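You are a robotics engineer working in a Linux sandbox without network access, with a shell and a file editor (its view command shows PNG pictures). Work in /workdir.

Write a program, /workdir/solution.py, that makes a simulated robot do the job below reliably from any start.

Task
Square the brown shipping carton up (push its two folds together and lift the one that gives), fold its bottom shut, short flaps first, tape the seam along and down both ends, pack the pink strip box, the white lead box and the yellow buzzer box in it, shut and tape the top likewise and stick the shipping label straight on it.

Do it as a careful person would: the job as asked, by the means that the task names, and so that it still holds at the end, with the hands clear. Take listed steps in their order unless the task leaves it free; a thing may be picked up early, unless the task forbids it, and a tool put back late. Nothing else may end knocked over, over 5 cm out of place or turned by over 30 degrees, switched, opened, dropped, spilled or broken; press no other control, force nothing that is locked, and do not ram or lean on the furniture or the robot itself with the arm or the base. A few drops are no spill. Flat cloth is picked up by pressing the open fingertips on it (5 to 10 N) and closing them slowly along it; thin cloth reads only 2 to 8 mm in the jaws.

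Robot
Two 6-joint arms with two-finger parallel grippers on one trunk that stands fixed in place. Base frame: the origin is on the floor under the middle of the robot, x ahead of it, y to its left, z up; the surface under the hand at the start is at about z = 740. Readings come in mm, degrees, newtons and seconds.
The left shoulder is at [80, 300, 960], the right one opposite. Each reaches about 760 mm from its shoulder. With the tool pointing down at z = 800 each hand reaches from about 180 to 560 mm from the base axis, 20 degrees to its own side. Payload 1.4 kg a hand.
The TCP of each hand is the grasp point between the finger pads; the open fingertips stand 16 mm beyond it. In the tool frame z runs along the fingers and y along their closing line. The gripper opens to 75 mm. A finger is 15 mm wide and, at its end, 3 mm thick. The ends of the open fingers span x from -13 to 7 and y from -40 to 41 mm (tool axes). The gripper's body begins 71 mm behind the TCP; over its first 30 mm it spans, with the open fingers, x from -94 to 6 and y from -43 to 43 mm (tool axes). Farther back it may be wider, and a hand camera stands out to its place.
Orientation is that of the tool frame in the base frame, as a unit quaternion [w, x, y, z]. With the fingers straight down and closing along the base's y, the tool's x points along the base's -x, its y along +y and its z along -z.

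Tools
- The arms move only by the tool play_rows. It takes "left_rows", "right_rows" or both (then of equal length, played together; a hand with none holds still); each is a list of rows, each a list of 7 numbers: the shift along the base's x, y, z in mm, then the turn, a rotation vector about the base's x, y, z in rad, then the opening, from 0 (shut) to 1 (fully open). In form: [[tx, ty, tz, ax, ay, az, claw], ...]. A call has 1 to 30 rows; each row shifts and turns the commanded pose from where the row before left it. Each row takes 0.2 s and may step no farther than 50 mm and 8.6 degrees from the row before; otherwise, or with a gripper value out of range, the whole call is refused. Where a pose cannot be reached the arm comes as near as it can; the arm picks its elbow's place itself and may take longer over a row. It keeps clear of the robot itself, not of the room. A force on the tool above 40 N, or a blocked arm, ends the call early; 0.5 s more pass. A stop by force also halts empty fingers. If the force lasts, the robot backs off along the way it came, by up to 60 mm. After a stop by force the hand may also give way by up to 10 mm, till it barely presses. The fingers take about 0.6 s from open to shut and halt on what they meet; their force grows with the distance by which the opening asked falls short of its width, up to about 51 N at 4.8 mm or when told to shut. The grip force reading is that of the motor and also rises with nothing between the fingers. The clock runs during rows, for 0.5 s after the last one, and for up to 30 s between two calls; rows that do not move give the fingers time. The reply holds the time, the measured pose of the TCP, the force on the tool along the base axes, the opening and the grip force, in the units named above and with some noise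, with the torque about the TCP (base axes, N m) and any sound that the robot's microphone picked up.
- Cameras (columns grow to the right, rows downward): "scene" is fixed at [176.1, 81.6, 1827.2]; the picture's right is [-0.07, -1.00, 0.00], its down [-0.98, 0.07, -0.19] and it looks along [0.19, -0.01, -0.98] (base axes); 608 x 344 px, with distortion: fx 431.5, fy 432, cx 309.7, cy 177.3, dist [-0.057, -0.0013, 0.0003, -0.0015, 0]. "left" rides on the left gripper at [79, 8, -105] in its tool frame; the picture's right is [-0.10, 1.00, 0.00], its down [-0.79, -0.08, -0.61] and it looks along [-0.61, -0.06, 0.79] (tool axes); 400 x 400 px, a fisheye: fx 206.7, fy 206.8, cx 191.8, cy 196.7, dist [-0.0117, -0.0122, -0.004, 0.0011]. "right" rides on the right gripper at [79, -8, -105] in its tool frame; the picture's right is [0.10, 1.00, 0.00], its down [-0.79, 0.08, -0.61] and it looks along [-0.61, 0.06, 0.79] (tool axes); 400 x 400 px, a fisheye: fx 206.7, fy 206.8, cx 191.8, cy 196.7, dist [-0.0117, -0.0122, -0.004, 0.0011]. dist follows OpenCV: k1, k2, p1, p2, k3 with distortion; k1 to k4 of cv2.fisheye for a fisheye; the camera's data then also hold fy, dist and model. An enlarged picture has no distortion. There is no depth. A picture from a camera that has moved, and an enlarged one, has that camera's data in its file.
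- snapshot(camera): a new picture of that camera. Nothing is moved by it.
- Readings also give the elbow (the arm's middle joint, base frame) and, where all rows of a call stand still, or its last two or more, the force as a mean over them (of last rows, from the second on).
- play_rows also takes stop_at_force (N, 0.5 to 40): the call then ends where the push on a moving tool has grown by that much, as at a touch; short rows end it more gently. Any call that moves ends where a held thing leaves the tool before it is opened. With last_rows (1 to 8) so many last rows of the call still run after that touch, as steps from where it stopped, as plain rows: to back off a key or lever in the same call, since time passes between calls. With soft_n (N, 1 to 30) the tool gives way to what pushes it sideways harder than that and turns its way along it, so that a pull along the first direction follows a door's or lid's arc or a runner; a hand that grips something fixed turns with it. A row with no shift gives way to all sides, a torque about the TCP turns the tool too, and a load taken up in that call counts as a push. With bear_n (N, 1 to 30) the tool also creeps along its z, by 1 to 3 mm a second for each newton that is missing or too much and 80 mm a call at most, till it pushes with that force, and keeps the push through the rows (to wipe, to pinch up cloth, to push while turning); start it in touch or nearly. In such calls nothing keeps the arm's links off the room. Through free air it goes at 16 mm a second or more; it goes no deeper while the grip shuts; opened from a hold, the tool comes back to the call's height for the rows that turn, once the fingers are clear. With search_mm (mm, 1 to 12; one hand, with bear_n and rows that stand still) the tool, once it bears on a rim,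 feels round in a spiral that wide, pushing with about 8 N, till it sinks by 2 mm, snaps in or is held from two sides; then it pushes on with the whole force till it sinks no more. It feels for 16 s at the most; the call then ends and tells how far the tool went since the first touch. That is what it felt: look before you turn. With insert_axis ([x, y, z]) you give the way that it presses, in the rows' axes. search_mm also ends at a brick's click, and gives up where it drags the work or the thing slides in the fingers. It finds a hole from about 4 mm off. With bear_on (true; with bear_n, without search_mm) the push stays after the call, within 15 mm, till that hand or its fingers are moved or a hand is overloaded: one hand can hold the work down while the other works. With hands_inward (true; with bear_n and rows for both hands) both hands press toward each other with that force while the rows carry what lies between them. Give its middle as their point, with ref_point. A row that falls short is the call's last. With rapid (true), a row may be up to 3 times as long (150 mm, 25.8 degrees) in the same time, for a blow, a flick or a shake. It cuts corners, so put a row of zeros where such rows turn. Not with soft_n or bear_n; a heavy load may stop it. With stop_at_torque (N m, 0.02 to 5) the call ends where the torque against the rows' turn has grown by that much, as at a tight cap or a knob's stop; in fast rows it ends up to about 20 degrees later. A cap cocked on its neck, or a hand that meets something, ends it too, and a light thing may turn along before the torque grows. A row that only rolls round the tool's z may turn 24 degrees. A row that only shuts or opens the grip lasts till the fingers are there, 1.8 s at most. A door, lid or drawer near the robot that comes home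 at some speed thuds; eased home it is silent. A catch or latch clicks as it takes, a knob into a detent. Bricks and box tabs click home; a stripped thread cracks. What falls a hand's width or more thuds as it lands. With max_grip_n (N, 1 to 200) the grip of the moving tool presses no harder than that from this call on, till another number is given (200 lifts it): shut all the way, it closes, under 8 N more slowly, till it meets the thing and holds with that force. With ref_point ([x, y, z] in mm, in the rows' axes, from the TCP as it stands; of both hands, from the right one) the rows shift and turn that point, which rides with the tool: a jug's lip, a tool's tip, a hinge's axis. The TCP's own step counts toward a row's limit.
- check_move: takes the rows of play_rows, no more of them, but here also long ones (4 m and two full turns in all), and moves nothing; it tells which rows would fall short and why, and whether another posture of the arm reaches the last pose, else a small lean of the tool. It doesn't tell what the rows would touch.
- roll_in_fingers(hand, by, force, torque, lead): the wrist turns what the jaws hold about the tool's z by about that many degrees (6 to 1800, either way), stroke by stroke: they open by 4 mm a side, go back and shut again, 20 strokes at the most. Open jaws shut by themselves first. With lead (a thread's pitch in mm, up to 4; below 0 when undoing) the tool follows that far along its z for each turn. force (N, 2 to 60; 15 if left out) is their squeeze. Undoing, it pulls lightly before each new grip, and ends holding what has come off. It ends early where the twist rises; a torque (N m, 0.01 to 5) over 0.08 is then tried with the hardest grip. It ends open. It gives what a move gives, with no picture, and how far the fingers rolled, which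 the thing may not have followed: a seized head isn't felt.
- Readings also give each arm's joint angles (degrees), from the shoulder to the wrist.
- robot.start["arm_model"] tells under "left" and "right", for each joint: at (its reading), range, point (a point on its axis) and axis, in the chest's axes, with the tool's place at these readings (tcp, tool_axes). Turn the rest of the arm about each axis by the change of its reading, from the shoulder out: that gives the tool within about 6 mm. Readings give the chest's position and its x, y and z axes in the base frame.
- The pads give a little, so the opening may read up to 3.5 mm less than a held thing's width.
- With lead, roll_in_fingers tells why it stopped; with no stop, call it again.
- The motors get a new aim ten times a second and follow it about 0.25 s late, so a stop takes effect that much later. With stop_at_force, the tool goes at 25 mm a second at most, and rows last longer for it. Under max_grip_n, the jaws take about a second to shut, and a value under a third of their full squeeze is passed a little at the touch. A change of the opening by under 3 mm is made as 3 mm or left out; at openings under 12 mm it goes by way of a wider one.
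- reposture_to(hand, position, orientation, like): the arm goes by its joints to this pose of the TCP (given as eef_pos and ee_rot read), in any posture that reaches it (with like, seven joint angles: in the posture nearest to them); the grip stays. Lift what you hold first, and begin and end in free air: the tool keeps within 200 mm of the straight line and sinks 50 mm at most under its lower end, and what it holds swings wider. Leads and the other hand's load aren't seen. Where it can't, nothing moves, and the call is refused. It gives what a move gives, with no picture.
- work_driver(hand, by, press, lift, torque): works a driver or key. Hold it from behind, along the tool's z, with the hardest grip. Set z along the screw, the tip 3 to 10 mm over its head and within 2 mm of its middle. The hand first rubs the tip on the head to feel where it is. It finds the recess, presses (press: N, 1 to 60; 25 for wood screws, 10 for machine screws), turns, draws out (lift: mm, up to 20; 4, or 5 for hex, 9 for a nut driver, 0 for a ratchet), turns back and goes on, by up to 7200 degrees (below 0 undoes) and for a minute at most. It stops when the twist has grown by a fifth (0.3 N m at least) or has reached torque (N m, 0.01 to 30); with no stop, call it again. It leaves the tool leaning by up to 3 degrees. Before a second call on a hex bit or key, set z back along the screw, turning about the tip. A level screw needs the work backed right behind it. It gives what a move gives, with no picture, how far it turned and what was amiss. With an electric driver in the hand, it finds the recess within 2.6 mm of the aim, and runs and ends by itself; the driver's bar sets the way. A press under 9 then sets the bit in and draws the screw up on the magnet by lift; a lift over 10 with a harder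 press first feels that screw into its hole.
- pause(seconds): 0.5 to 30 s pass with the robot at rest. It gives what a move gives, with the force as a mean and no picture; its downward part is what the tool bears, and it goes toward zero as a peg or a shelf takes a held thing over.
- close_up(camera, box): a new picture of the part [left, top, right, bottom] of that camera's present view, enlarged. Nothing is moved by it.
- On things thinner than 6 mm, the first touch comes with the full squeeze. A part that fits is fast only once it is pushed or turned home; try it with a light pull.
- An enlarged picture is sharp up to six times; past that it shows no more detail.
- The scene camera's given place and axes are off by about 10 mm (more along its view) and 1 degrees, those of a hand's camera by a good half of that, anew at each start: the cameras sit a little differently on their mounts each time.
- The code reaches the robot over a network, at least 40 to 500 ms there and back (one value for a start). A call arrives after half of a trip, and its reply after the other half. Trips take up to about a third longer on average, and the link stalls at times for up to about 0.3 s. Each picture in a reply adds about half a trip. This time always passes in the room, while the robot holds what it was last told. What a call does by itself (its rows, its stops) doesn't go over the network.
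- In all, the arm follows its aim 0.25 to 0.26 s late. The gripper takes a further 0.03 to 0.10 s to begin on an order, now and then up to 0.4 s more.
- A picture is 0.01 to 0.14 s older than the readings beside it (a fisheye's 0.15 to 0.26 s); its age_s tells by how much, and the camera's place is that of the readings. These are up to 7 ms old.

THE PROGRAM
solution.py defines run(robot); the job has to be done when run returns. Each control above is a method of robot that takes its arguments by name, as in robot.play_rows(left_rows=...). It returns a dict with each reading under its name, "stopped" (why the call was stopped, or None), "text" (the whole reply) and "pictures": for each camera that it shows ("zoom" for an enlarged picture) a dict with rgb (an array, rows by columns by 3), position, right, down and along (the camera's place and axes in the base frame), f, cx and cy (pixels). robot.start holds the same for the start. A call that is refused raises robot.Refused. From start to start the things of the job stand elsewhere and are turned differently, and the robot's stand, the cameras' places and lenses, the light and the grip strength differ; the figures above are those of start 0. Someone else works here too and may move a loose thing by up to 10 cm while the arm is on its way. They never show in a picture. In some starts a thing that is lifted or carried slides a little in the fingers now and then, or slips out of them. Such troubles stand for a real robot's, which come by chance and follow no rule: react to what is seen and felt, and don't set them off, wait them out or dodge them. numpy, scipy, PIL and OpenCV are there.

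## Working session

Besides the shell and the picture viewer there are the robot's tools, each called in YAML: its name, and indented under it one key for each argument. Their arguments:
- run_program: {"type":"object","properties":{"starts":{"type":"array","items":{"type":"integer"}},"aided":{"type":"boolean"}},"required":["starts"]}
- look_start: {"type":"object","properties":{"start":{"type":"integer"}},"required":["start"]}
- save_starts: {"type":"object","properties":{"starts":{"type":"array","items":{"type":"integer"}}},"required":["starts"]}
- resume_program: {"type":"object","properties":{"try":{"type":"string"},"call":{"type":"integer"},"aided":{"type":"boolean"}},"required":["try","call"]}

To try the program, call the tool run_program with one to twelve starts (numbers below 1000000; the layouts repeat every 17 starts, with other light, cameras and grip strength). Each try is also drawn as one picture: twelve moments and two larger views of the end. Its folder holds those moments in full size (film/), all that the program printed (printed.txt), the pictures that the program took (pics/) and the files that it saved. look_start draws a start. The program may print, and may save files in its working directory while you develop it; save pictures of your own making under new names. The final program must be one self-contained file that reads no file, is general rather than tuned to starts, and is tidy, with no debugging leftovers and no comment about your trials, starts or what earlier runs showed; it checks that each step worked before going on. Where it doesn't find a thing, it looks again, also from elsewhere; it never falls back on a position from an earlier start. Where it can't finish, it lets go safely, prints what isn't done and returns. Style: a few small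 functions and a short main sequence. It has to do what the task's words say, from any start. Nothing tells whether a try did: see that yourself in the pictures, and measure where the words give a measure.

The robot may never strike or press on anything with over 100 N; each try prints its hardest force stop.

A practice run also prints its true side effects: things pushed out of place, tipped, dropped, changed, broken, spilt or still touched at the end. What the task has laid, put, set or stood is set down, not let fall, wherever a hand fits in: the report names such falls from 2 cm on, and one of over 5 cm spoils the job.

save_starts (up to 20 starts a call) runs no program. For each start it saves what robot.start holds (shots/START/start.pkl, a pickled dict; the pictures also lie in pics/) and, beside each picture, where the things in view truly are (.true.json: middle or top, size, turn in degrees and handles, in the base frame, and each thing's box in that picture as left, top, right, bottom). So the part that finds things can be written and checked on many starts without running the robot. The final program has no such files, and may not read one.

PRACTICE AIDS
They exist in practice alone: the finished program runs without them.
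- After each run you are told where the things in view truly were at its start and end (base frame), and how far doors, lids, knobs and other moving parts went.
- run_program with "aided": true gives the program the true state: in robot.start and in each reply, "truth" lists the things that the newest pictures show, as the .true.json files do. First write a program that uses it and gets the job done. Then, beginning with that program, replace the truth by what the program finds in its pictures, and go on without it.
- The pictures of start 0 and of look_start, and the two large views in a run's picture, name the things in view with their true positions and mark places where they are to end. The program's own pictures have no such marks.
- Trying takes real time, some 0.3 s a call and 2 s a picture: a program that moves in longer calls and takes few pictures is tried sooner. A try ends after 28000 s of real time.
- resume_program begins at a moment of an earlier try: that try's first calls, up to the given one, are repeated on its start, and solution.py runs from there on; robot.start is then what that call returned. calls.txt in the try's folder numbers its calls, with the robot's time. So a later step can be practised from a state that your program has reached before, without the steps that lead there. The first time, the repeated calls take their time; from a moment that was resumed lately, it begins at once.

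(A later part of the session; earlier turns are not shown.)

```bash
cd /workdir; cat fin/kin.py fin/cam.py fin/plan.py fin/rig.py
```

```text
import copy
import itertools
import re
from collections import namedtuple
from contextlib import suppress
from functools import partial
import numpy as np
import cv2
from scipy.ndimage import gaussian_filter1d
from scipy.optimize import minimize
from scipy.sparse import coo_matrix
from scipy.sparse.csgraph import connected_components
from scipy.spatial.distance import cdist
from scipy.spatial.transform import Rotation

X, Y, Z = np.eye(3)
SIDE = {'left': 1, 'right': -1}
DOWN = np.diag([-1.0, 1.0, -1.0])
JOINT_LOW = np.array([-140, -88, 16, -88, -88, -118.0])
JOINT_HIGH = np.array([140, 118, 175, 88, 88, 118.0])
WRIST_IN_TOOL = np.array([-44.0, 0.0, -166.3])
UPPER_ARM, FOREARM, FOREARM_BEND, WRIST_LINK = 264.0, 252.25, np.radians(13.77), 74.0


def vec(*values):
    return np.array(values, float)


def unit(v):
    return np.asarray(v, float) / np.linalg.norm(v)


def units(rows):
    return rows / np.maximum(np.linalg.norm(rows, axis=-1, keepdims=True), 1e-9)


def turn(axis, degrees):
    """Rotation matrix about an axis."""
    return cv2.Rodrigues(unit(axis) * np.radians(degrees))[0]


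def rotvec(R):
    return Rotation.from_matrix(R).as_rotvec()


def pose(p=(0, 0, 0), R=np.eye(3)):
    T = np.eye(4)
    T[:3, :3], T[:3, 3] = R, p
    return T


def nudge(x):
    """Pose from a shift in mm and a rotation vector in degrees."""
    return pose(x[:3], cv2.Rodrigues(np.radians(x[3:6]))[0])


def inv(T):
    return pose(-T[:3, :3].T @ T[:3, 3], T[:3, :3].T)


def apply(T, points):
    return np.asarray(points, float) @ T[:3, :3].T + T[:3, 3]


def shifted(T, by):
    return pose(T[:3, 3] + by, T[:3, :3])


def about(point, axis, degrees):
    """Motion that turns about a line through a point."""
    R = turn(axis, degrees)
    return pose(point - R @ point, R)


def axes(z, x=None, y=None):
    """Tool orientation from the finger direction z and roughly one more axis."""
    z = unit(z)
    y = unit(np.cross(z, x)) if y is None else unit(y - z * np.dot(y, z))
    return np.column_stack([np.cross(y, z), y, z])


def blend(A, B, s):
    R = cv2.Rodrigues(s * rotvec(B[:3, :3] @ A[:3, :3].T))[0] @ A[:3, :3]
    return pose(A[:3, 3] + s * (B[:3, 3] - A[:3, 3]), R)


def gap(A, B):
    """Distance in mm and angle in degrees between two poses."""
    return np.linalg.norm(A[:3, 3] - B[:3, 3]), np.degrees(np.linalg.norm(rotvec(B[:3, :3] @ A[:3, :3].T)))


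def arm_base(hand):
    return vec(60, 300 * SIDE[hand], 960)


def chain(hand, q):
    """Tool pose, joint points and joint axes for the joint angles q (degrees)."""
    slew = turn(Z, q[0])
    out, across = slew @ X, slew @ Y
    lean = np.radians([q[1], q[1] + q[2], q[1] + q[2] + q[3]]) - [0, FOREARM_BEND, 0]
    points = [arm_base(hand), arm_base(hand) + 20 * out]
    for length, a in zip((UPPER_ARM, FOREARM, WRIST_LINK), lean):
        points.append(points[-1] + length * (np.sin(a) * out + np.cos(a) * Z))
    pitched = slew @ turn(Y, q[1] + q[2] + q[3] - 180)
    R = pitched @ turn(X, q[4]) @ DOWN @ turn(Z, q[5])
    T = pose(points[-1] - R @ WRIST_IN_TOOL, R)
    return T, np.array(points + points[-1:]), np.array([Z, across, across, across, pitched @ X, R[:, 2]])


def joints_for(hand, T):
    """Joint angles (degrees) of a tool pose, and how many degrees they keep from their ends."""
    R = T[:3, :3]
    wrist = apply(T, WRIST_IN_TOOL) - arm_base(hand)
    slew = np.arctan2(wrist[1], wrist[0])
    out, across = vec(np.cos(slew), np.sin(slew), 0), vec(-np.sin(slew), np.cos(slew), 0)
    swing = np.arcsin(np.clip(R[:, 2] @ across, -1, 1))
    pitch = np.arctan2(R[:, 2] @ out, R[2, 2]) % (2 * np.pi)
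    r, z = wrist @ out - 20 - WRIST_LINK * np.sin(pitch), wrist[2] - WRIST_LINK * np.cos(pitch)
    c = (r * r + z * z - UPPER_ARM ** 2 - FOREARM ** 2) / (2 * UPPER_ARM * FOREARM)
    bend = np.arccos(np.clip(c, -1, 1))
    shoulder = np.arctan2(r, z) - np.arctan2(FOREARM * np.sin(bend), UPPER_ARM + FOREARM * np.cos(bend))
    elbow = bend + FOREARM_BEND
    hinge = -np.cos(pitch) * out + np.sin(pitch) * Z
    roll = np.arctan2(hinge @ R[:, 1], -hinge @ R[:, 0])
    q = np.degrees([slew, shoulder, elbow, pitch - shoulder - elbow, swing, roll])
    return q, min((q - JOINT_LOW).min(), (JOINT_HIGH - q).min()) - 100 * max(0.0, c - 1)


def read_pose(reply, hand):
    w, x, y, z = reply[hand + '_ee_rot']
    return pose(reply[hand + '_eef_pos'], Rotation.from_quat([x, y, z, w]).as_matrix())


def read_joints(reply, hand):
    a, s = reply[hand + '_joint angles'], SIDE[hand]
    return vec(-s * a[0], a[1], a[3], a[4], s * (a[5] - 90), -s * a[6])
from kin import *


class View:
    """A picture with its lens and its pose T (camera to base frame)."""

    def __init__(self, picture):
        self.rgb = np.ascontiguousarray(picture['rgb'])
        u, _, vt = np.linalg.svd(np.column_stack([picture[k] for k in ('right', 'down', 'along')]))
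        self.T = pose(picture['position'], u @ vt)
        self.f = vec(picture['f'], picture.get('fy', picture['f']))
        self.c = vec(picture['cx'], picture['cy'])
        self.model, self.dist = picture.get('model'), np.asarray(picture.get('dist', []), float)

    def project(self, points, T=None):
        """Pixels of points in the base frame; nan where the lens cannot see them."""
        p = apply(inv(self.T if T is None else T), points)
        side = np.maximum(np.hypot(p[..., 0], p[..., 1]), 1e-9)
        angle, k = np.arctan2(side, p[..., 2]), self.dist
        if self.model == 'fisheye':
            a = angle ** 2
            r = angle * (1 + a * (k[0] + a * (k[1] + a * (k[2] + a * k[3]))))
            xy = p[..., :2] * np.where(angle < 1.25, r / side, np.nan)[..., None]
        else:
            xy = p[..., :2] / np.where(angle < 1.05, p[..., 2], np.nan)[..., None]
            if len(k):
                x, y = xy[..., 0], xy[..., 1]
                a = x * x + y * y
                g = 1 + a * (k[0] + a * (k[1] + a * k[4]))
                xy = np.stack([x * g + 2 * k[2] * x * y + k[3] * (a + 2 * x * x),
                               y * g + 2 * k[3] * x * y + k[2] * (a + 2 * y * y)], -1)
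        return xy * self.f + self.c

    def rays(self, pixels):
        """Unit directions in the base frame through these pixels."""
        px = np.asarray(pixels, float).reshape(-1, 1, 2)
        K = np.array([[self.f[0], 0, self.c[0]], [0, self.f[1], self.c[1]], [0, 0, 1]])
        undo = cv2.fisheye.undistortPoints if self.model == 'fisheye' else cv2.undistortPoints
        xy = undo(px, K, self.dist if len(self.dist) else np.zeros(5)).reshape(-1, 2)
        d = np.column_stack([xy, np.ones(len(xy))]) @ self.T[:3, :3].T
        return d / np.linalg.norm(d, axis=1, keepdims=True)

    def on_level(self, pixels, z):
        """Where the rays through these pixels meet the height z."""
        d = self.rays(pixels)
        return self.T[:3, 3] + d * ((z - self.T[2, 3]) / d[:, 2])[:, None]
from kin import *

TABLE = 740.0
FIXED = [(pose((0, 0, TABLE - 200)), (2000, 2000, 200)), (pose((0, 0, 672)), (182, 480, 200)),
         (pose((60, 300, 900)), (62, 62, 85)), (pose((60, -300, 900)), (62, 62, 85)), (pose((-40, 0, 1300)), (40, 70, 500))]


def balls(hand, q, width, held=()):
    """Spheres (x, y, z, radius) that cover the hand, the forearm and what the hand holds."""
    T, points, _ = chain(hand, q)
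    finger = [(-3, 2, 9, 8), (-7, 6, -12, 13), (-10, 12, -38, 17), (-38, 10, -45, 15), (-10, 24, -72, 20), (-72, 16, -72, 20)]
    own = [(x, s * (y + width / 2), z, r) for x, y, z, r in finger for s in (1, -1)]
    own += [(x, y, -86, 21) for x in (-9, -44, -79) for y in (-28, 28)]
    own += [(79, 8 * SIDE[hand], -105, 22), (38, 0, -118, 14), (-44, 0, -130, 38), (-85, 0, -125, 26)]
    own = np.array(own + list(held), float)
    own[:, :3] = apply(T, own[:, :3])
    arm = [np.r_[points[4], 40]] + [np.r_[points[3] + s * (points[2] - points[3]), 40] for s in (0, 0.25, 0.5, 0.75, 1)]
    return np.vstack([own, arm])


def whole_arm(hand, T, width, held=()):
    """Spheres that also cover the upper arm, for the other arm to keep clear of."""
    q = joints_for(hand, T)[0]
    points = chain(hand, q)[1]
    return np.vstack([balls(hand, q, width, held)] + [np.r_[points[1] + s * (points[2] - points[1]), 40] for s in (0, 0.25, 0.5, 0.75)])


def clearance(spheres, blocks, others=None):
    """Least distance of spheres from blocks (pose, half sizes) and from other spheres."""
    least = np.inf
    for T, half in blocks:
        d = np.abs((spheres[:, :3] - T[:3, 3]) @ T[:3, :3]) - half
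        least = min(least, (np.linalg.norm(d.clip(0), axis=1) + d.max(1).clip(None, 0) - spheres[:, 3]).min())
    if others is not None:
        apart = np.linalg.norm(spheres[:, None, :3] - others[:, :3], axis=2) - spheres[:, 3:] - others[:, 3]
        least = min(least, apart.min() - 10)
    return least


def plan_path(start, goal, shape, room, want=22.0):
    """Joint angles from start to goal that keep shape(q) clear by room(spheres), with as few bends as needed."""
    ends = [(shape(q), room(shape(q))) for q in (start, goal)]

    def steps(a, b):
        return np.linspace(a, b, int(np.abs(b - a).max() / 3) + 2)[1:]

    def slack(way, floor):
        least = 0.0
        for q in way[np.argsort(np.arange(len(way)) * 0.618 % 1)]:
            s = shape(q)
            need = min([want] + [free - 2 + 0.12 * np.abs(s - end).max() for end, free in ends])
            least = min(least, room(s) - need)
            if least <= floor:
                break
        return least
    random = np.random.default_rng(0)
    high = vec((start[0] + goal[0]) / 2, -5, 80, 50, 0, (start[5] + goal[5]) / 2)
    best, score = None, -np.inf
    for k in range(500):
        shares = [(), (0.5,), (0.15, 0.85)][min(k, 1 + k % 2)]
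        lift, wide = random.uniform(0, min(1, 0.15 + k / 60)), min(35, 4 + k / 6)
        vias = [start + s * (goal - start) for s in shares]
        vias = [np.clip(q + lift * (high - q) + random.normal(0, wide, 6) * (1, .6, .8, 1, 1, 1), JOINT_LOW + 6, JOINT_HIGH - 6) for q in vias]
        corners = [start] + vias + [goal]
        way = np.vstack([steps(a, b) for a, b in zip(corners, corners[1:])])
        free = slack(way, score)
        if free > score:
            best, score = way, free
        if score >= 0:
            break
    return best, score
from kin import *
from cam import *
from plan import *

JOINT_LAG = vec(0.3, 1.0, 0.9, 0.7, 0.9, 0.6)
JOINT_GIVE = vec(0.06, 0.085, 0.06, 0.42, 0.65, 0.5)
JOINT_SPRING = np.radians(vec(80, 80, 80, 10, 10, 10))
MOST_TRIM = vec(3.5, 3.5, 3.5, 14, 14, 8)
TIP = vec(-3, 0, 16)


class Failed(Exception):
    """A step of the job did not work."""


def check(fine, what):
    if not fine:
        raise Failed(what)


def weight_torques(hand, q):
    """Rough torque (N m) of the arm's own weight about each joint."""
    T, points, directions = chain(hand, q)
    masses = vec(1.3, 0.9, 0.45, 0.35, 0.55, 0.1)
    places = np.vstack([(points[1:4] + points[2:5]) / 2, apply(T, [(-44, 0, -150), (-44, 0, -90), (70, 0, -110)])])
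    first = [0, 0, 1, 2, 3, 4]
    moments = np.array([masses[k:] @ (places[k:] - points[j]) for j, k in enumerate(first)])
    return 0.00981 * (moments[:, 0] * directions[:, 1] - moments[:, 1] * directions[:, 0])


class Arm:
    """One arm: its calibration, its aim, the push it keeps up and what was last commanded."""

    def __init__(self, hand, reply):
        self.hand = hand
        self.offset, self.mount = np.zeros(6), np.eye(4)
        self.claw = min(1.0, reply[hand + '_grip_width'] / 75)
        self.least_width, self.adrift = 0.0, False
        self.carry(None)
        self.read(reply)
        self.rest_here(reply)

    def carry(self, name, grip=np.eye(4), spheres=(), weight=0.0, middle=(0, 0, 0), point=None):
        """Note what the hand holds with this grip: spheres round it, its weight, its middle and its working point."""
        back = inv(grip)
        self.load, self.hold, self.held = name, grip, [(*apply(back, sphere[:3]), sphere[3]) for sphere in spheres]
        self.weight, self.weight_at, self.point = weight, apply(back, middle), TIP if point is None else apply(back, point)

    def rest_here(self, reply):
        """At the start and after a stop, the commanded pose is the measured one."""
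        self.sent = read_pose(reply, self.hand)
        self.push, self.lead, self.trim = np.zeros(3), np.zeros(6), np.zeros(6)
        self.aim = self.at()

    def read(self, reply):
        self.q = read_joints(reply, self.hand)
        self.width, self.force = reply[self.hand + '_grip_width'], np.array(reply[self.hand + '_wrist_force'])

    def error(self, q):
        return self.offset + JOINT_GIVE * weight_torques(self.hand, q)

    def strain(self):
        """Degrees by which the joints trail their command beyond friction."""
        trail = joints_for(self.hand, self.sent)[0] - self.q
        return trail - np.clip(trail, -JOINT_LAG, JOINT_LAG)

    def at(self):
        """Where the tool truly is."""
        return chain(self.hand, self.q + self.error(self.q) - JOINT_GIVE * JOINT_SPRING * self.strain())[0]

    def motor_joints(self, T):
        q = joints_for(self.hand, T)[0]
        return q - self.error(q)

    def margin(self, T):
        q, free = joints_for(self.hand, T)
        q = q - self.offset
        return min((q - JOINT_LOW).min(), (JOINT_HIGH - q).min()) + min(0.0, free + 2)

    def comfort(self, T):
        """Like margin, but it also shuns a nearly straight elbow, which is weak and ill calibrated."""
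        return min(self.margin(T), (joints_for(self.hand, T)[0][2] - 34) / 2)

    def effort(self, q, push):
        """Extra joint angles that make the tool push with this force and bear its load."""
        T, points, directions = chain(self.hand, q)
        moments = np.cross(apply(T, self.point) - points, push) + np.cross(apply(T, self.weight_at) - points, self.weight * Z)
        return (moments * directions).sum(1) / 1000 * (1 / JOINT_SPRING + JOINT_GIVE)

    def command(self, T, push):
        """The pose to command, led a little so that joint friction does not leave the tool behind."""
        q = self.motor_joints(T)
        self.lead = np.clip(self.lead + np.clip(4 * (q - self.motor_joints(self.aim)), -1.2, 1.2), -JOINT_LAG, JOINT_LAG)
        self.aim, self.push = T, push
        return self.pose_for(q + self.lead + self.trim + self.effort(q, push))

    def pose_for(self, q):
        return chain(self.hand, np.clip(q, JOINT_LOW + 0.7, JOINT_HIGH - 0.7))[0]

    def row(self, T):
        step = np.r_[T[:3, 3] - self.sent[:3, 3], rotvec(T[:3, :3] @ self.sent[:3, :3].T), self.claw]
        self.sent, self.least_width = T, 0.0 if self.claw else self.least_width
        return step.tolist()


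class Rig:
    def __init__(self, robot):
        self.robot, self.reply = robot, robot.start
        self.arms = {hand: Arm(hand, robot.start) for hand in SIDE}
        self.blocks, self.things, self.scene_shift = {}, {}, np.eye(4)
        self.moved = self.corners_bent = False
        self.scene = self.edge = self.wall = self.carton = self.last_seen = self.gun_home = None

    def take(self, reply):
        self.reply = reply
        for arm in self.arms.values():
            arm.read(reply)

    def send(self, commands, restarts=300, **options):
        """Play commanded poses, one a row; steps that are too long for a row are split. Tells whether nothing stopped them."""
        check(restarts > 0, 'an arm cannot get any farther')
        fine = {h: [self.arms[h].sent] for h in commands}
        for goals in zip(*commands.values()):
            starts = [poses[-1] for poses in fine.values()]
            parts = int(max(max(gap(a, b) / vec(48, 8.3)) for a, b in zip(starts, goals))) + 1
            for poses, a, b in zip(fine.values(), starts, goals):
                poses += [blend(a, b, (k + 1) / parts) for k in range(parts)]
        for i in range(1, len(poses), 30):
            self.take(self.robot.play_rows(**{h + '_rows': [self.arms[h].row(T) for T in fine[h][i:i + 30]] for h in fine}, **options))
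            stop, self.moved = self.reply['stopped'] or '', True
            short = re.findall(r'(left|right) hand out of reach.*?row (\d+).*?short by ([\d.]+)', self.reply['text'])
            slipped = [h for h, arm in self.arms.items() if arm.width < arm.least_width]
            log('STOP', stop, short, slipped) if stop or short or slipped else 0  #D
            if 'left the tool' in stop and not slipped:
                row = min(i + int(re.search(r'row (\d+)', stop)[1]), len(poses) - 1)
                rest = {h: fine[h][row:] if h in fine else [arm.sent] * (len(poses) - row) for h, arm in self.arms.items()}
                for h, arm in self.arms.items():
                    arm.sent = read_pose(self.reply, h)
                return self.send(rest, restarts - 1, **options)
            for arm in self.arms.values() if stop else ():
                arm.rest_here(self.reply)
            check(not slipped, 'something slipped out of the fingers')
            if stop:
                return False
            if short:
                row = i + int(short[0][1])
                for h in fine:
                    self.arms[h].sent = fine[h][row - 1]
                for h, _, missing in short:
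                    before, aim = fine[h][row - 2:row]
                    self.arms[h].sent, self.arms[h].adrift = blend(aim, before, min(1, float(missing) / max(1, gap(aim, before)[0]))), True
                return row < len(poses) and self.send({h: fine[h][row:] for h in fine}, restarts - 5, **options)
        return True

    def anchor(self, hand):
        """After a row that fell short the commanded pose is not known; this sets it anew, in free air."""
        arm = self.arms[hand]
        x, y, z, w = Rotation.from_matrix(arm.sent[:3, :3]).as_quat()
        with suppress(self.robot.Refused):
            self.take(self.robot.reposture_to(hand=hand, position=arm.sent[:3, 3].tolist(), orientation=[w, x, y, z], like=list(self.reply[hand + '_joint angles'])))
            arm.adrift = False
        log('ANCHOR', hand, arm.adrift, joints_for(hand, arm.sent)[0] - arm.q, self.reply['text'][:200])  #D

    def move(self, paths, claw=None, push=None, speed=100.0, spin=25.0, rest=0, **options):
        """Both hands pass their poses together, at mm and degrees a second at most, and build up a push."""
        size = max(len(p) if isinstance(p, list) else 1 for p in paths.values())

        def spread(first, values):
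            values = [first] + (values if isinstance(values, list) else [values])
            return values + values[-1:] * (size + 1 - len(values))
        pushes = {h: spread(self.arms[h].push, (push or {}).get(h, self.arms[h].push)) for h in paths}
        paths = {h: spread(self.arms[h].aim, p) for h, p in paths.items()}
        seconds = [max(max(*(gap(paths[h][k], paths[h][k + 1]) / vec(speed, spin)),
                           np.linalg.norm(pushes[h][k + 1] - pushes[h][k]) / 20, 1e-4) for h in paths) for k in range(size)]
        clock = np.r_[0, np.cumsum(seconds)]
        marks = np.interp(np.linspace(0, clock[-1], int(np.ceil(clock[-1] / 0.2)) + 1)[1:], clock, np.arange(size + 1))
        marks = [(min(int(m), size - 1), m - min(int(m), size - 1)) for m in list(marks) + [size] * rest]
        commands = {}
        for h, p in paths.items():
            arm, f = self.arms[h], pushes[h]
            arm.claw = (claw or {}).get(h, arm.claw)
            poses = [blend(p[k], p[k + 1], s) for k, s in marks]
            worst = min(poses, key=arm.margin)
            log('UNREACHABLE', h, worst[:3, 3], joints_for(h, worst)) if arm.margin(worst) < 0 else 0  #D
            check(arm.margin(worst) > min(0, arm.margin(arm.aim)) - 9, 'the %s hand cannot reach its place' % h)
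            commands[h] = [arm.command(T, f[k] + s * (f[k + 1] - f[k])) for T, (k, s) in zip(poses, marks)]
        return self.send(commands, **options)

    def room(self, hand, skip=()):
        """A function that tells how far spheres of this arm keep from everything known."""
        other = self.arms['left' if hand == 'right' else 'right']
        others = whole_arm(other.hand, other.aim, other.width, other.held)
        blocks = FIXED + [b for name, b in self.blocks.items() if name not in skip]
        return lambda spheres: clearance(spheres, blocks, others)

    def travel(self, hand, goal, claw=None, speed=170, spin=35):
        """A planned move through free air."""
        arm = self.arms[hand]
        width = max(arm.width, 75 * (claw or 0))
        way, free = plan_path(joints_for(hand, arm.aim)[0], joints_for(hand, goal)[0], lambda q: balls(hand, q, width, arm.held), self.room(hand))
        log('TIGHT', hand, free, goal[:3, 3]) if free < 0 else 0  #D
        check(free > -25, 'the %s hand finds no free way' % hand)
        if self.move({hand: [chain(hand, q)[0] for q in way]}, None if claw is None else {hand: claw}, speed=speed, spin=spin) and arm.adrift:
            self.anchor(hand)

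    def settle(self, *hands, within=2.0, tries=3):
        """Small corrections in free air until the tools are at their aims."""
        for _ in range(tries):
            commands = {}
            for h in hands:
                arm = self.arms[h]
                if np.linalg.norm(apply(arm.at(), arm.point) - apply(arm.aim, arm.point)) > within:
                    goal = arm.motor_joints(arm.aim)
                    held = arm.trim + arm.effort(goal, arm.push)
                    miss, pull = goal - arm.q, joints_for(h, arm.sent)[0] - held - arm.q
                    way = np.sign(miss)
                    lead = way * np.clip(way * pull, 0.7 * JOINT_LAG, 3 * JOINT_LAG)
                    arm.lead = np.where(np.abs(miss) > 0.15, lead, pull - miss)
                    commands[h] = [arm.pose_for(goal + arm.lead + held)]
            if not commands:
                break
            self.send(commands)

    def firm(self, paths, push=None, bearing=None, limit=1.0, **options):
        """Like move, but after each pose the command is led by what the tools lag, except along a bearing direction."""
        for goals in zip(*paths.values()):
            if not self.move(dict(zip(paths, goals)), push=push, **options):
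                return False
            for h in paths:
                arm, free = self.arms[h], (bearing or {}).get(h, np.zeros(3))
                off = apply(arm.at(), arm.point) - apply(arm.aim, arm.point)
                miss = arm.motor_joints(shifted(arm.aim, free * (free @ off))) - arm.q
                arm.trim = np.clip(arm.trim + 0.8 * (miss - np.clip(miss, -0.3, 0.3)), -limit * MOST_TRIM, limit * MOST_TRIM)
        return True

    def relax(self, *hands):
        for h in hands:
            self.arms[h].trim = np.zeros(6)

    def grip(self, claw, **options):
        for h, opening in claw.items():
            self.arms[h].claw = opening
        return self.send({h: [self.arms[h].sent] for h in claw}, **options)

    def look(self, camera, box=None):
        """A picture, taken at rest, with the camera's corrected pose."""
        if self.moved and camera in self.arms:
            self.take(self.robot.pause(seconds=0.5))
            self.moved = False
        if box is None:
            reply = self.robot.snapshot(camera=camera)
        else:
            reply = self.robot.close_up(camera=camera, box=[int(b) for b in box])
        view = View(reply['pictures'][camera if box is None else 'zoom'])
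        view.camera, view.given = camera, view.T
        view.arms = {h: copy.copy(arm) for h, arm in self.arms.items()}
        view.truth, view.time = reply.get('truth'), self.reply['time']  #D
        self.correct(view)
        return view

    def correct(self, view):
        if view.camera in view.arms:
            arm = view.arms[view.camera]
            view.T = arm.at() @ inv(chain(arm.hand, arm.q)[0]) @ view.given @ arm.mount
        else:
            view.T = self.scene_shift @ view.given
```

```bash
cd /workdir; cat fin/job.py
```

```text
from fold import *

TAPE_RUN = {'up': [(126, -52, 25), (126, -34, 25), (126, -16, 25)],
            'over': [(132, -4, 25), (132, 22, 24), (112, 26, 23), (96, 24, 22), (94, 20, 22)],
            'first half': [(92, 14, 22), (65, 14, 21), (35, 14, 20), (5, 14, 18)],
            'second half': [(-25, 14, 6), (-60, 14, -10), (-92, 14, -25)],
            'edge': [(-104, 14, -30)],
            'round': [(-120, 22, -38), (-138, 16, -48), (-138, -16, -55), (-134, -22, -55)],
            'down': [(-126, -22, -55), (-126, -40, -55), (-126, -56, -55)],
            'cut': [(-132, -58, -28)],
            'away': [(-160, -72, -25)]}
TIPPING = [(0, 882), (15, 898), (30, 903), (45, 898), (60, 880), (72, 855), (80, 835), (82, 819)]
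LABEL_ASIDE = -29


def taping_poses(S):
    run = [TAPE_RUN[part][-1] for part in ('second half', 'down', 'away')] + [TAPE_RUN['round'][2], (140, -52, 25)]
    return {'right': [gun_at(S, *step) @ GRIP_TO_TAPE for step in run],
            'left': [end_tool(S, 'left', (80, 0, 3), 34), side_tool(S, (-15, 100, 25)), side_tool(S, (0, 55, 25))]}


def gun_room(S, blocks):
    """How far the running gun and its hand keep from the room, the robot and the arm that holds the carton."""
    start, end = gun_at(S, 150, -52, 25), [gun_at(S, *step) for step in TAPE_RUN['edge'] + TAPE_RUN['round'] + TAPE_RUN['down'][2:]]
    guns, holder = np.vstack([gun_bulk(G) for G in end]), whole_arm('left', side_tool(S, (0, 55, 0)), 0)
    fingers = np.vstack([balls('right', joints_for('right', G @ GRIP_TO_TAPE)[0], 22)[:12] for G in end])
    return min(clearance(gun_bulk(start), blocks[1:]), clearance(guns, blocks[1:], holder) + 12, clearance(fingers, [], holder) - 45)


def run_gun(rig, S, part, pressing=NONE, speed=35):
    """Run the roller along a part of the seam with a force given in the carton's axes; gives S shifted to where the roller felt it."""
    arm, force = rig.arms['right'], S[:3, :3] @ pressing
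    way = units(force)
    for step in TAPE_RUN[part]:
        rig.firm({'right': [gun_at(S, *step) @ arm.hold]}, {'right': force}, {'right': way}, speed=speed, spin=14 if part == 'cut' else 25)
        S = shifted(S, way * np.clip(0.7 * way @ (apply(arm.at(), arm.point) - apply(arm.aim, arm.point)), -2, 4))
    gunlog(rig, S, part)  #D
    return S


def hold_shut(rig):
    """Hold the long flaps down with the left hand and bring the gun before the carton's right end."""
    S = reach(rig, lambda S: {'left': end_tool(S, 'left', (80, 0, 68), 34)}, 1, 'near', 'far')
    check(long_flaps_beyond(rig, 30), 'a long flap stands up')
    rig.move({'left': end_tool(S, 'left', (80, 0, 20), 34)}, push={'left': -6 * Z}, speed=40)
    rig.move({'left': end_tool(S, 'left', (80, 0, 3), 34)}, {'left': 40 / 75}, {'left': -14 * Z}, speed=30)
    S = see_carton(rig, 'near', 'far', near=90, far=90)
    check(long_flaps_beyond(rig, 55), 'the long flaps are not held shut')
    note_carton(rig, rig.carton.changed(near=90, far=90))
    rig.travel('right', gun_at(S, 160, -30, 25) @ rig.arms['right'].hold)
    see_gun_in_hand(rig)
    return S


def draw_off(rig, onward):
    """Draw the left hand off the flaps along its fingers, then take it on through these poses."""
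    left = rig.arms['left']
    clear = shifted(left.aim, 12 * Z - 22 * left.aim[:3, 2])
    check(any(rig.move({'left': clear}, push={'left': NONE}) for _ in range(3)), 'the left hand does not come off the carton')
    check(any(rig.move({'left': onward}, {'left': 0}) for _ in range(3)), 'the left hand cannot make way')


def lay_tape(rig, S):
    """Tape up the right end, along the seam and down the left end, and cut; the left hand makes way and holds the carton."""
    gunlog(rig, S, 'ready')  #D
    rig.move({'right': [gun_at(S, along, height, 25) @ rig.arms['right'].hold for along, height in ((160, -35), (140, -52))]})
    rig.settle('right')
    run_gun(rig, S, 'up', -5 * X, 25)
    run_gun(rig, S, 'over')
    felt = run_gun(rig, S, 'first half', -6 * Z)
    draw_off(rig, [end_tool(S, 'left', (86, 70, 38), 34), side_tool(S, (-50, 135, 25))])
    felt = run_gun(rig, felt, 'second half', -6 * Z)
    rig.move({'left': [side_tool(S, (-15, 100, 25)), side_tool(S, (0, 55, 25))]})
    rig.move({'left': side_tool(S, (0, 55, 2))}, push={'left': -8 * Z}, speed=40)
    status(rig, 'holds', ['left'])  #D
    run_gun(rig, felt, 'edge', -6 * Z)
    run_gun(rig, felt, 'round')
    felt = run_gun(rig, felt, 'down', 5 * X, 25)
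    run_gun(rig, felt, 'cut', 3 * X)
    rig.relax('right')
    run_gun(rig, felt, 'away', speed=30)
    rig.relax('right')
    status(rig, 'holds', ['left'])  #D
    draw_off(rig, [side_tool(S, (-30, 130, 30))])


def look_at_seam(rig):
    """Pictures of the seam and of both its ends."""
    S = rig.carton.S
    for hand in SIDE:
        bring_camera(rig, hand, apply(S, (-SIDE[hand] * 114, 0, -10)), S[:3, :3] @ unit((-SIDE[hand], 0, 0.6)))
    views = glance(rig, S[:3, 3])
    keep('seam', views, S=S, angles=rig.carton.angles)  #D
    return views


def tape_seam(rig):
    """Tape the seam that is uppermost, along it and down both ends."""
    fold_long_flaps(rig)
    usual = Carton(seam_frame(390, -80, rig.carton.S[2, 3], 45), **rig.carton.angles)
    slide_carton(rig, *site(rig, usual, taping_poses, (0, -4, 4, -8, 8, -12, 12), gun_room))
    go_to_posture(rig, 'left')
    take_gun(rig)
    lift(rig, 'right', by=90 * Z)
    lay_tape(rig, hold_shut(rig))
    go_to_posture(rig, 'left')
    lift(rig, 'right', by=150 * Z)
    rig.travel('right', shifted(rig.things['gun'] @ rig.arms['right'].hold, 70 * Z))
    put(rig, 'gun', rig.things['gun'])
    see_carton(rig)
    views = look_at_seam(rig)
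    S = see_carton(rig, 'near', 'far')
    check(long_flaps_beyond(rig, 70), 'the tape does not hold the seam')
    note_carton(rig, rig.carton.changed(near=90, far=90))
    log('    bare', bare_lengths(views, S))  #D
    check((bare_lengths(views, S) < vec(14, 40, 14)).all(), 'the tape does not cover the seam and both its ends')


def tipping_poses(S):
    frames = [pose((*S[:2, 3], z), S[:3, :3] @ turn(X, -angle)) for angle, z in TIPPING[::2] + TIPPING[-1:]]
    return {hand: [clamp_tool(frames[0], hand, 30)] + [clamp_tool(K, hand) for K in frames] + [clamp_tool(frames[-1], hand, 25)] for hand in SIDE}


def tip_over(rig):
    """Tip the carton on its side between both hands."""
    goal, will_do = site(rig, Carton(seam_frame(415, 0, BOTTOM_UP), **rig.carton.angles), tipping_poses)
    slide_carton(rig, goal, will_do)

    def clamps(K, out=0):
        return {hand: clamp_tool(K, hand, out) for hand in SIDE}
    K = reach(rig, lambda S: clamps(shifted(S, -51.5 * Z), 30), 0.73) @ pose(-51.5 * Z)
    rig.move(clamps(K, 12))
    rig.settle(*SIDE)
    rig.move(clamps(K), push={hand: SIDE[hand] * 10 * K[:3, 0] for hand in SIDE}, speed=30)
    note_carton(rig, Carton(pose((*goal[:2, 3], TABLE + 79), goal[:3, :3] @ turn(X, -90)) @ pose(50.5 * Z), **rig.carton.angles).turned_over())
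    way = [pose((*G[:2, 3], z), G[:3, :3] @ turn(X, -angle)) for angle, z in TIPPING for G in [blend(K, goal, angle / 82)]]
    rig.move({hand: [clamps(G)[hand] for G in way] for hand in SIDE}, speed=60)
    status(rig, 'tipped')  #D
    rig.move({hand: [clamps(way[-1], 12)[hand], shifted(clamps(way[-1], 25)[hand], 20 * Z)] for hand in SIDE}, push=dict.fromkeys(SIDE, NONE), speed=60)
    see_carton(rig)
    lift(rig, *SIDE, by=70 * Z)
    go_to_posture(rig, 'right')


def packing_tool(S, name, height=0):
    """The hand with a box at this height over its place in the carton; it leans, as it is wider than the box."""
    (along, lean), off, tilt = BOX_PLACES[name]
    aside = np.sign(lean) * np.interp(height, (48, 130), (16, 6))
    T = S @ pose((along, aside, BOXES[name][2] / 2 - 92 + height), turn(Z, 180)) @ box_grip(BOXES[name], off, tilt)
    T = about(T[:3, 3], S[:3, 1], np.interp(height, (85, 130), (tilt, min(tilt, 0))) - tilt) @ T
    T = about(T[:3, 3], S[:3, 0], np.interp(height, (130, 220), (0, 25))) @ T
    return about(T[:3, 3] + 72 * Z, S[:3, 0], lean * np.interp(height, (48, 130), (1, 0))) @ T


def packing_poses(S):
    return {'left': [short_tool(S, 'left', 0)] + [packing_tool(S, name, height) for name in BOXES for height in (130, 220)], 'right': [short_tool(S, 'right', 0)]}


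def packing_site(rig):
    return site(rig, Carton(seam_frame(385, 45, UPRIGHT), other=90), packing_poses)


def turn_over(rig):
    """Tip the carton on its side, then stand it on its bottom by a top flap."""
    if not rig.carton.angles['other']:
        tip_over(rig)
    if rig.carton.lies():
        stand_up(rig, packing_site(rig)[0], -5)
        rig.move({'left': rig.arms['left'].aim}, {'left': 0.7}, {'left': NONE}, rest=2)
        lift(rig, 'left', by=-55 * rig.arms['left'].aim[:3, 2])
        see_carton(rig, *FLAPS)


def lower_box(rig, name):
    """Lower the held box to the carton's floor; tells whether it got there."""
    left = rig.arms['left']
    S = reach(rig, lambda S: {'left': packing_tool(S, name, 220)}, None)
    rig.move({'left': packing_tool(S, name, 175)}, speed=70)
    for height in (130, 85, 48, 22, -2):
        rig.move({'left': packing_tool(S, name, height)}, speed=70 if height > 30 else 35)
        rig.settle('left', tries=2 if height > 0 else 0)
        status(rig, 'down %d' % height, ['left'])  #D
        if left.at()[2, 3] > left.aim[2, 3] + 20:
            rig.move({'left': [packing_tool(S, name, back) for back in (48, 85, 130, 175, 220) if back > height]})
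            return False
    release(rig, name)
    rig.move({'left': [packing_tool(S, name, height) for height in (35, 85, 130, 175, 200)]})
    return True


def lies_packed(rig, name):
    """Whether the left camera sees a box at its place in the carton."""
    along, lean = BOX_PLACES[name][0]
    top = see_carton(rig) @ pose((along, 36 * np.sign(lean), BOXES[name][2] - 96))
    share = covered([rig.look('left')], {'grey': 1, 'pink': 1, 'lemon': 1}, top, BOXES[name])
    log('    packed %.2f' % share)  #D
    return share > 0.25


def fetch_box(rig, name):
    clear_site(rig)
    return pick(rig, name, packing_grip(rig, name, rig.things[name])[0])


def pack(rig):
    """Set the three boxes down side by side in the carton."""
    for name in [name for name in BOX_PLACES if name in rig.things]:
        if (np.abs(apply(inv(rig.carton.S), rig.things[name][:3, 3])[:2]) > (110, 75)).any():
            check(any(fetch_box(rig, name) for _ in range(4)), 'the %s box could not be picked up' % name)
            check(any(lower_box(rig, name) for _ in range(3)), 'the %s box does not go into the carton' % name)
            check(lies_packed(rig, name), 'the %s box is not in the carton' % name)
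            boxlog(rig)  #D
        del rig.things[name]
        rig.blocks.pop(name, None)


def label_tool(S, grip, back, height):
    return S @ pose((-back, LABEL_ASIDE, height + 2), turn(Z, 180)) @ grip


def label_pull(F, azimuth, pitch):
    """The hand before the label's free end, on it, and peeling it off the feeder."""
    grip = F @ label_grip(azimuth, pitch)
    return [F @ label_grip(azimuth, pitch, -30), grip, shifted(grip, -25 * F[:3, 0] + 20 * Z), shifted(F @ label_grip(azimuth, pitch - 8), -40 * F[:3, 0] + 120 * Z)]


def take_label(rig):
    """Slide the carton to where it can be labelled, and pull the label off the feeder."""
    ways = itertools.product(range(-40, 41, 10), (30, 22, 38, 46))
    way, value = choose(ways, lambda w: 0.1 * abs(w[0]) + 0.2 * abs(w[1] - 30), lambda w: ease(rig, 'right', label_pull(rig.things['label'], *w), solid(rig, 'label'), 40))
    log('label grip', way, value)  #D
    grip = label_grip(0.82 * way[0], way[1] + 2)
    usual = Carton(seam_frame(400, 20, UPRIGHT, 0), **rig.carton.angles)
    slide_carton(rig, *site(rig, usual, lambda S: {'right': [label_tool(S, grip, 23, 110), label_tool(S, grip, 0, 6), label_tool(S, grip, -50, 22)]}, range(-30, 31, 10)))
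    go_to_posture(rig, 'left')
    F = reach_thing(rig, 'right', 'label', label_grip(*way, -30), 40 / 75)
    check(F is not None, 'the label feeder has moved')
    rig.move({'right': F @ label_grip(*way)}, speed=40)
    rig.settle('right')
    rig.grip({'right': 0})
    rig.move({'right': label_pull(F, *way)[2:]}, speed=50)
    labellog(rig, 'up')  #D
    check(covered([rig.look('right')], {'white': 1}, F, LABEL) < 0.25, 'the label has stayed on its feeder')
    del rig.things['label']
    rig.arms['right'].carry('label', grip, [(*apply(grip, (-3, 0, z)), 42) for z in (40, 90)])


def dab(rig, S, along, across=0):
    """Press the left fingertips on a spot of the label."""
    def spot(height):
        return aimed(apply(S, (along, LABEL_ASIDE + across, height + 5)), -68, 48)
    rig.travel('left', spot(22), 0)
    rig.move({'left': spot(0)}, push={'left': -7 * Z}, speed=15)
    status(rig, 'dab', ['left'])  #D


def straighten_label(rig, S):
    """Turn the label, which lies on the top without sticking yet, along the seam."""
    right, turned = rig.arms['right'], 0
    if bring_camera(rig, 'left', apply(S, (-30, LABEL_ASIDE - 15, 10))):
        for _ in range(3):
            skew = label_skew(rig.look('left'), S)
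            labellog(rig, 'laid')  #D
            if abs(skew) < 1.2:
                break
            turned = np.clip(turned - skew, -10, 10)
            rig.move({'right': label_tool(about(apply(S, (-20, LABEL_ASIDE, 0)), Z, turned) @ S, right.hold, 0, 6)}, speed=20)
            rig.settle('right')


def lay_label(rig):
    """Lay the label on the top, along the seam; the left hand tacks it while the right one lets go."""
    right = rig.arms['right']
    grip = right.hold
    S = reach(rig, lambda S: {'right': label_tool(S, grip, 23, 112)}, None)
    labellog(rig, 'over')  #D
    for back, height in ((23, 85), (15, 60), (5, 35), (0, 15), (0, 6)):
        rig.move({'right': label_tool(S, grip, back, height)}, speed=40)
        rig.settle('right')
    straighten_label(rig, S)
    dab(rig, S, -40)
    rig.move({'right': shifted(right.aim, 5 * Z)}, {'right': 14 / 75})
    rig.move({'right': shifted(right.aim, 11 * Z - 47 * unit(right.aim[:3, 2] * (1, 1, 0)))}, speed=30)
    right.carry(None)
    go_to_posture(rig, 'right')
    lift(rig, 'left', by=22 * Z)


def stick_label(rig):
    """Stick the label on, press it down all over and see that it sits straight."""
    if 'label' in rig.things:
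        take_label(rig)
    if rig.arms['right'].load:
        lay_label(rig)
    for spot in ((0, 0), (42, 0), (42, 22), (0, 22), (-42, 22), (-42, -22), (0, -22), (42, -22)):
        dab(rig, rig.carton.S, *spot)
        lift(rig, 'left', by=22 * Z)
    labellog(rig, 'end')  #D
    label = label_on(look_at_seam(rig), see_carton(rig))
    log('    label at', label is not None and (label[:2, 3], azimuth_of(label[:3, 0])))  #D
    check(label is not None and abs(label[1, 0]) < np.sin(np.radians(9)), 'the label does not sit straight on the top')


def withdraw(rig):
    for hand in SIDE:
        go_to_posture(rig, hand)


def attempt(rig, step, tries=4):
    """Do a step; after a mishap let go, look again and take the step up from where things stand."""
    for k in range(tries):
        try:
            if k and rig.carton is not None:
                find_carton(rig)
                for name in list(rig.things):
                    with suppress(Failed):
                        locate(rig, name)
            return step(rig)
        except (Failed, ValueError, IndexError, rig.robot.Refused) as mishap:
            log('MISHAP', mishap, 'call', DEV['n'], '' if isinstance(mishap, Failed) else 'CRASH ' + traceback.format_exc()[-700:])  #D
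            let_go(rig)
            if k == tries - 1:
                raise Failed(mishap)


STEPS = [(survey, 'finding the things'), (erect, 'squaring the carton up'),
         (fold_bottom_short_flaps, "folding the bottom's short flaps"), (fold_long_flaps, "folding the bottom's long flaps"),
         (tape_seam, 'taping the bottom'), (turn_over, 'turning the carton over'), (pack, 'packing the boxes'),
         (fold_top_short_flaps, "folding the top's short flaps"), (fold_long_flaps, "folding the top's long flaps"),
         (tape_seam, 'taping the top'), (put_gun_back, 'putting the tape gun back'), (stick_label, 'sticking the label on'),
         (withdraw, 'drawing the hands back')]


def run(robot):
    rig = Rig(robot)
    for k, (step, _) in enumerate(STEPS):
        try:
            attempt(rig, step)
        except Failed as mishap:
            print('Stopped, as %s. Not done: %s.' % (mishap, ', '.join(aim for _, aim in STEPS[k:])))
            return
```

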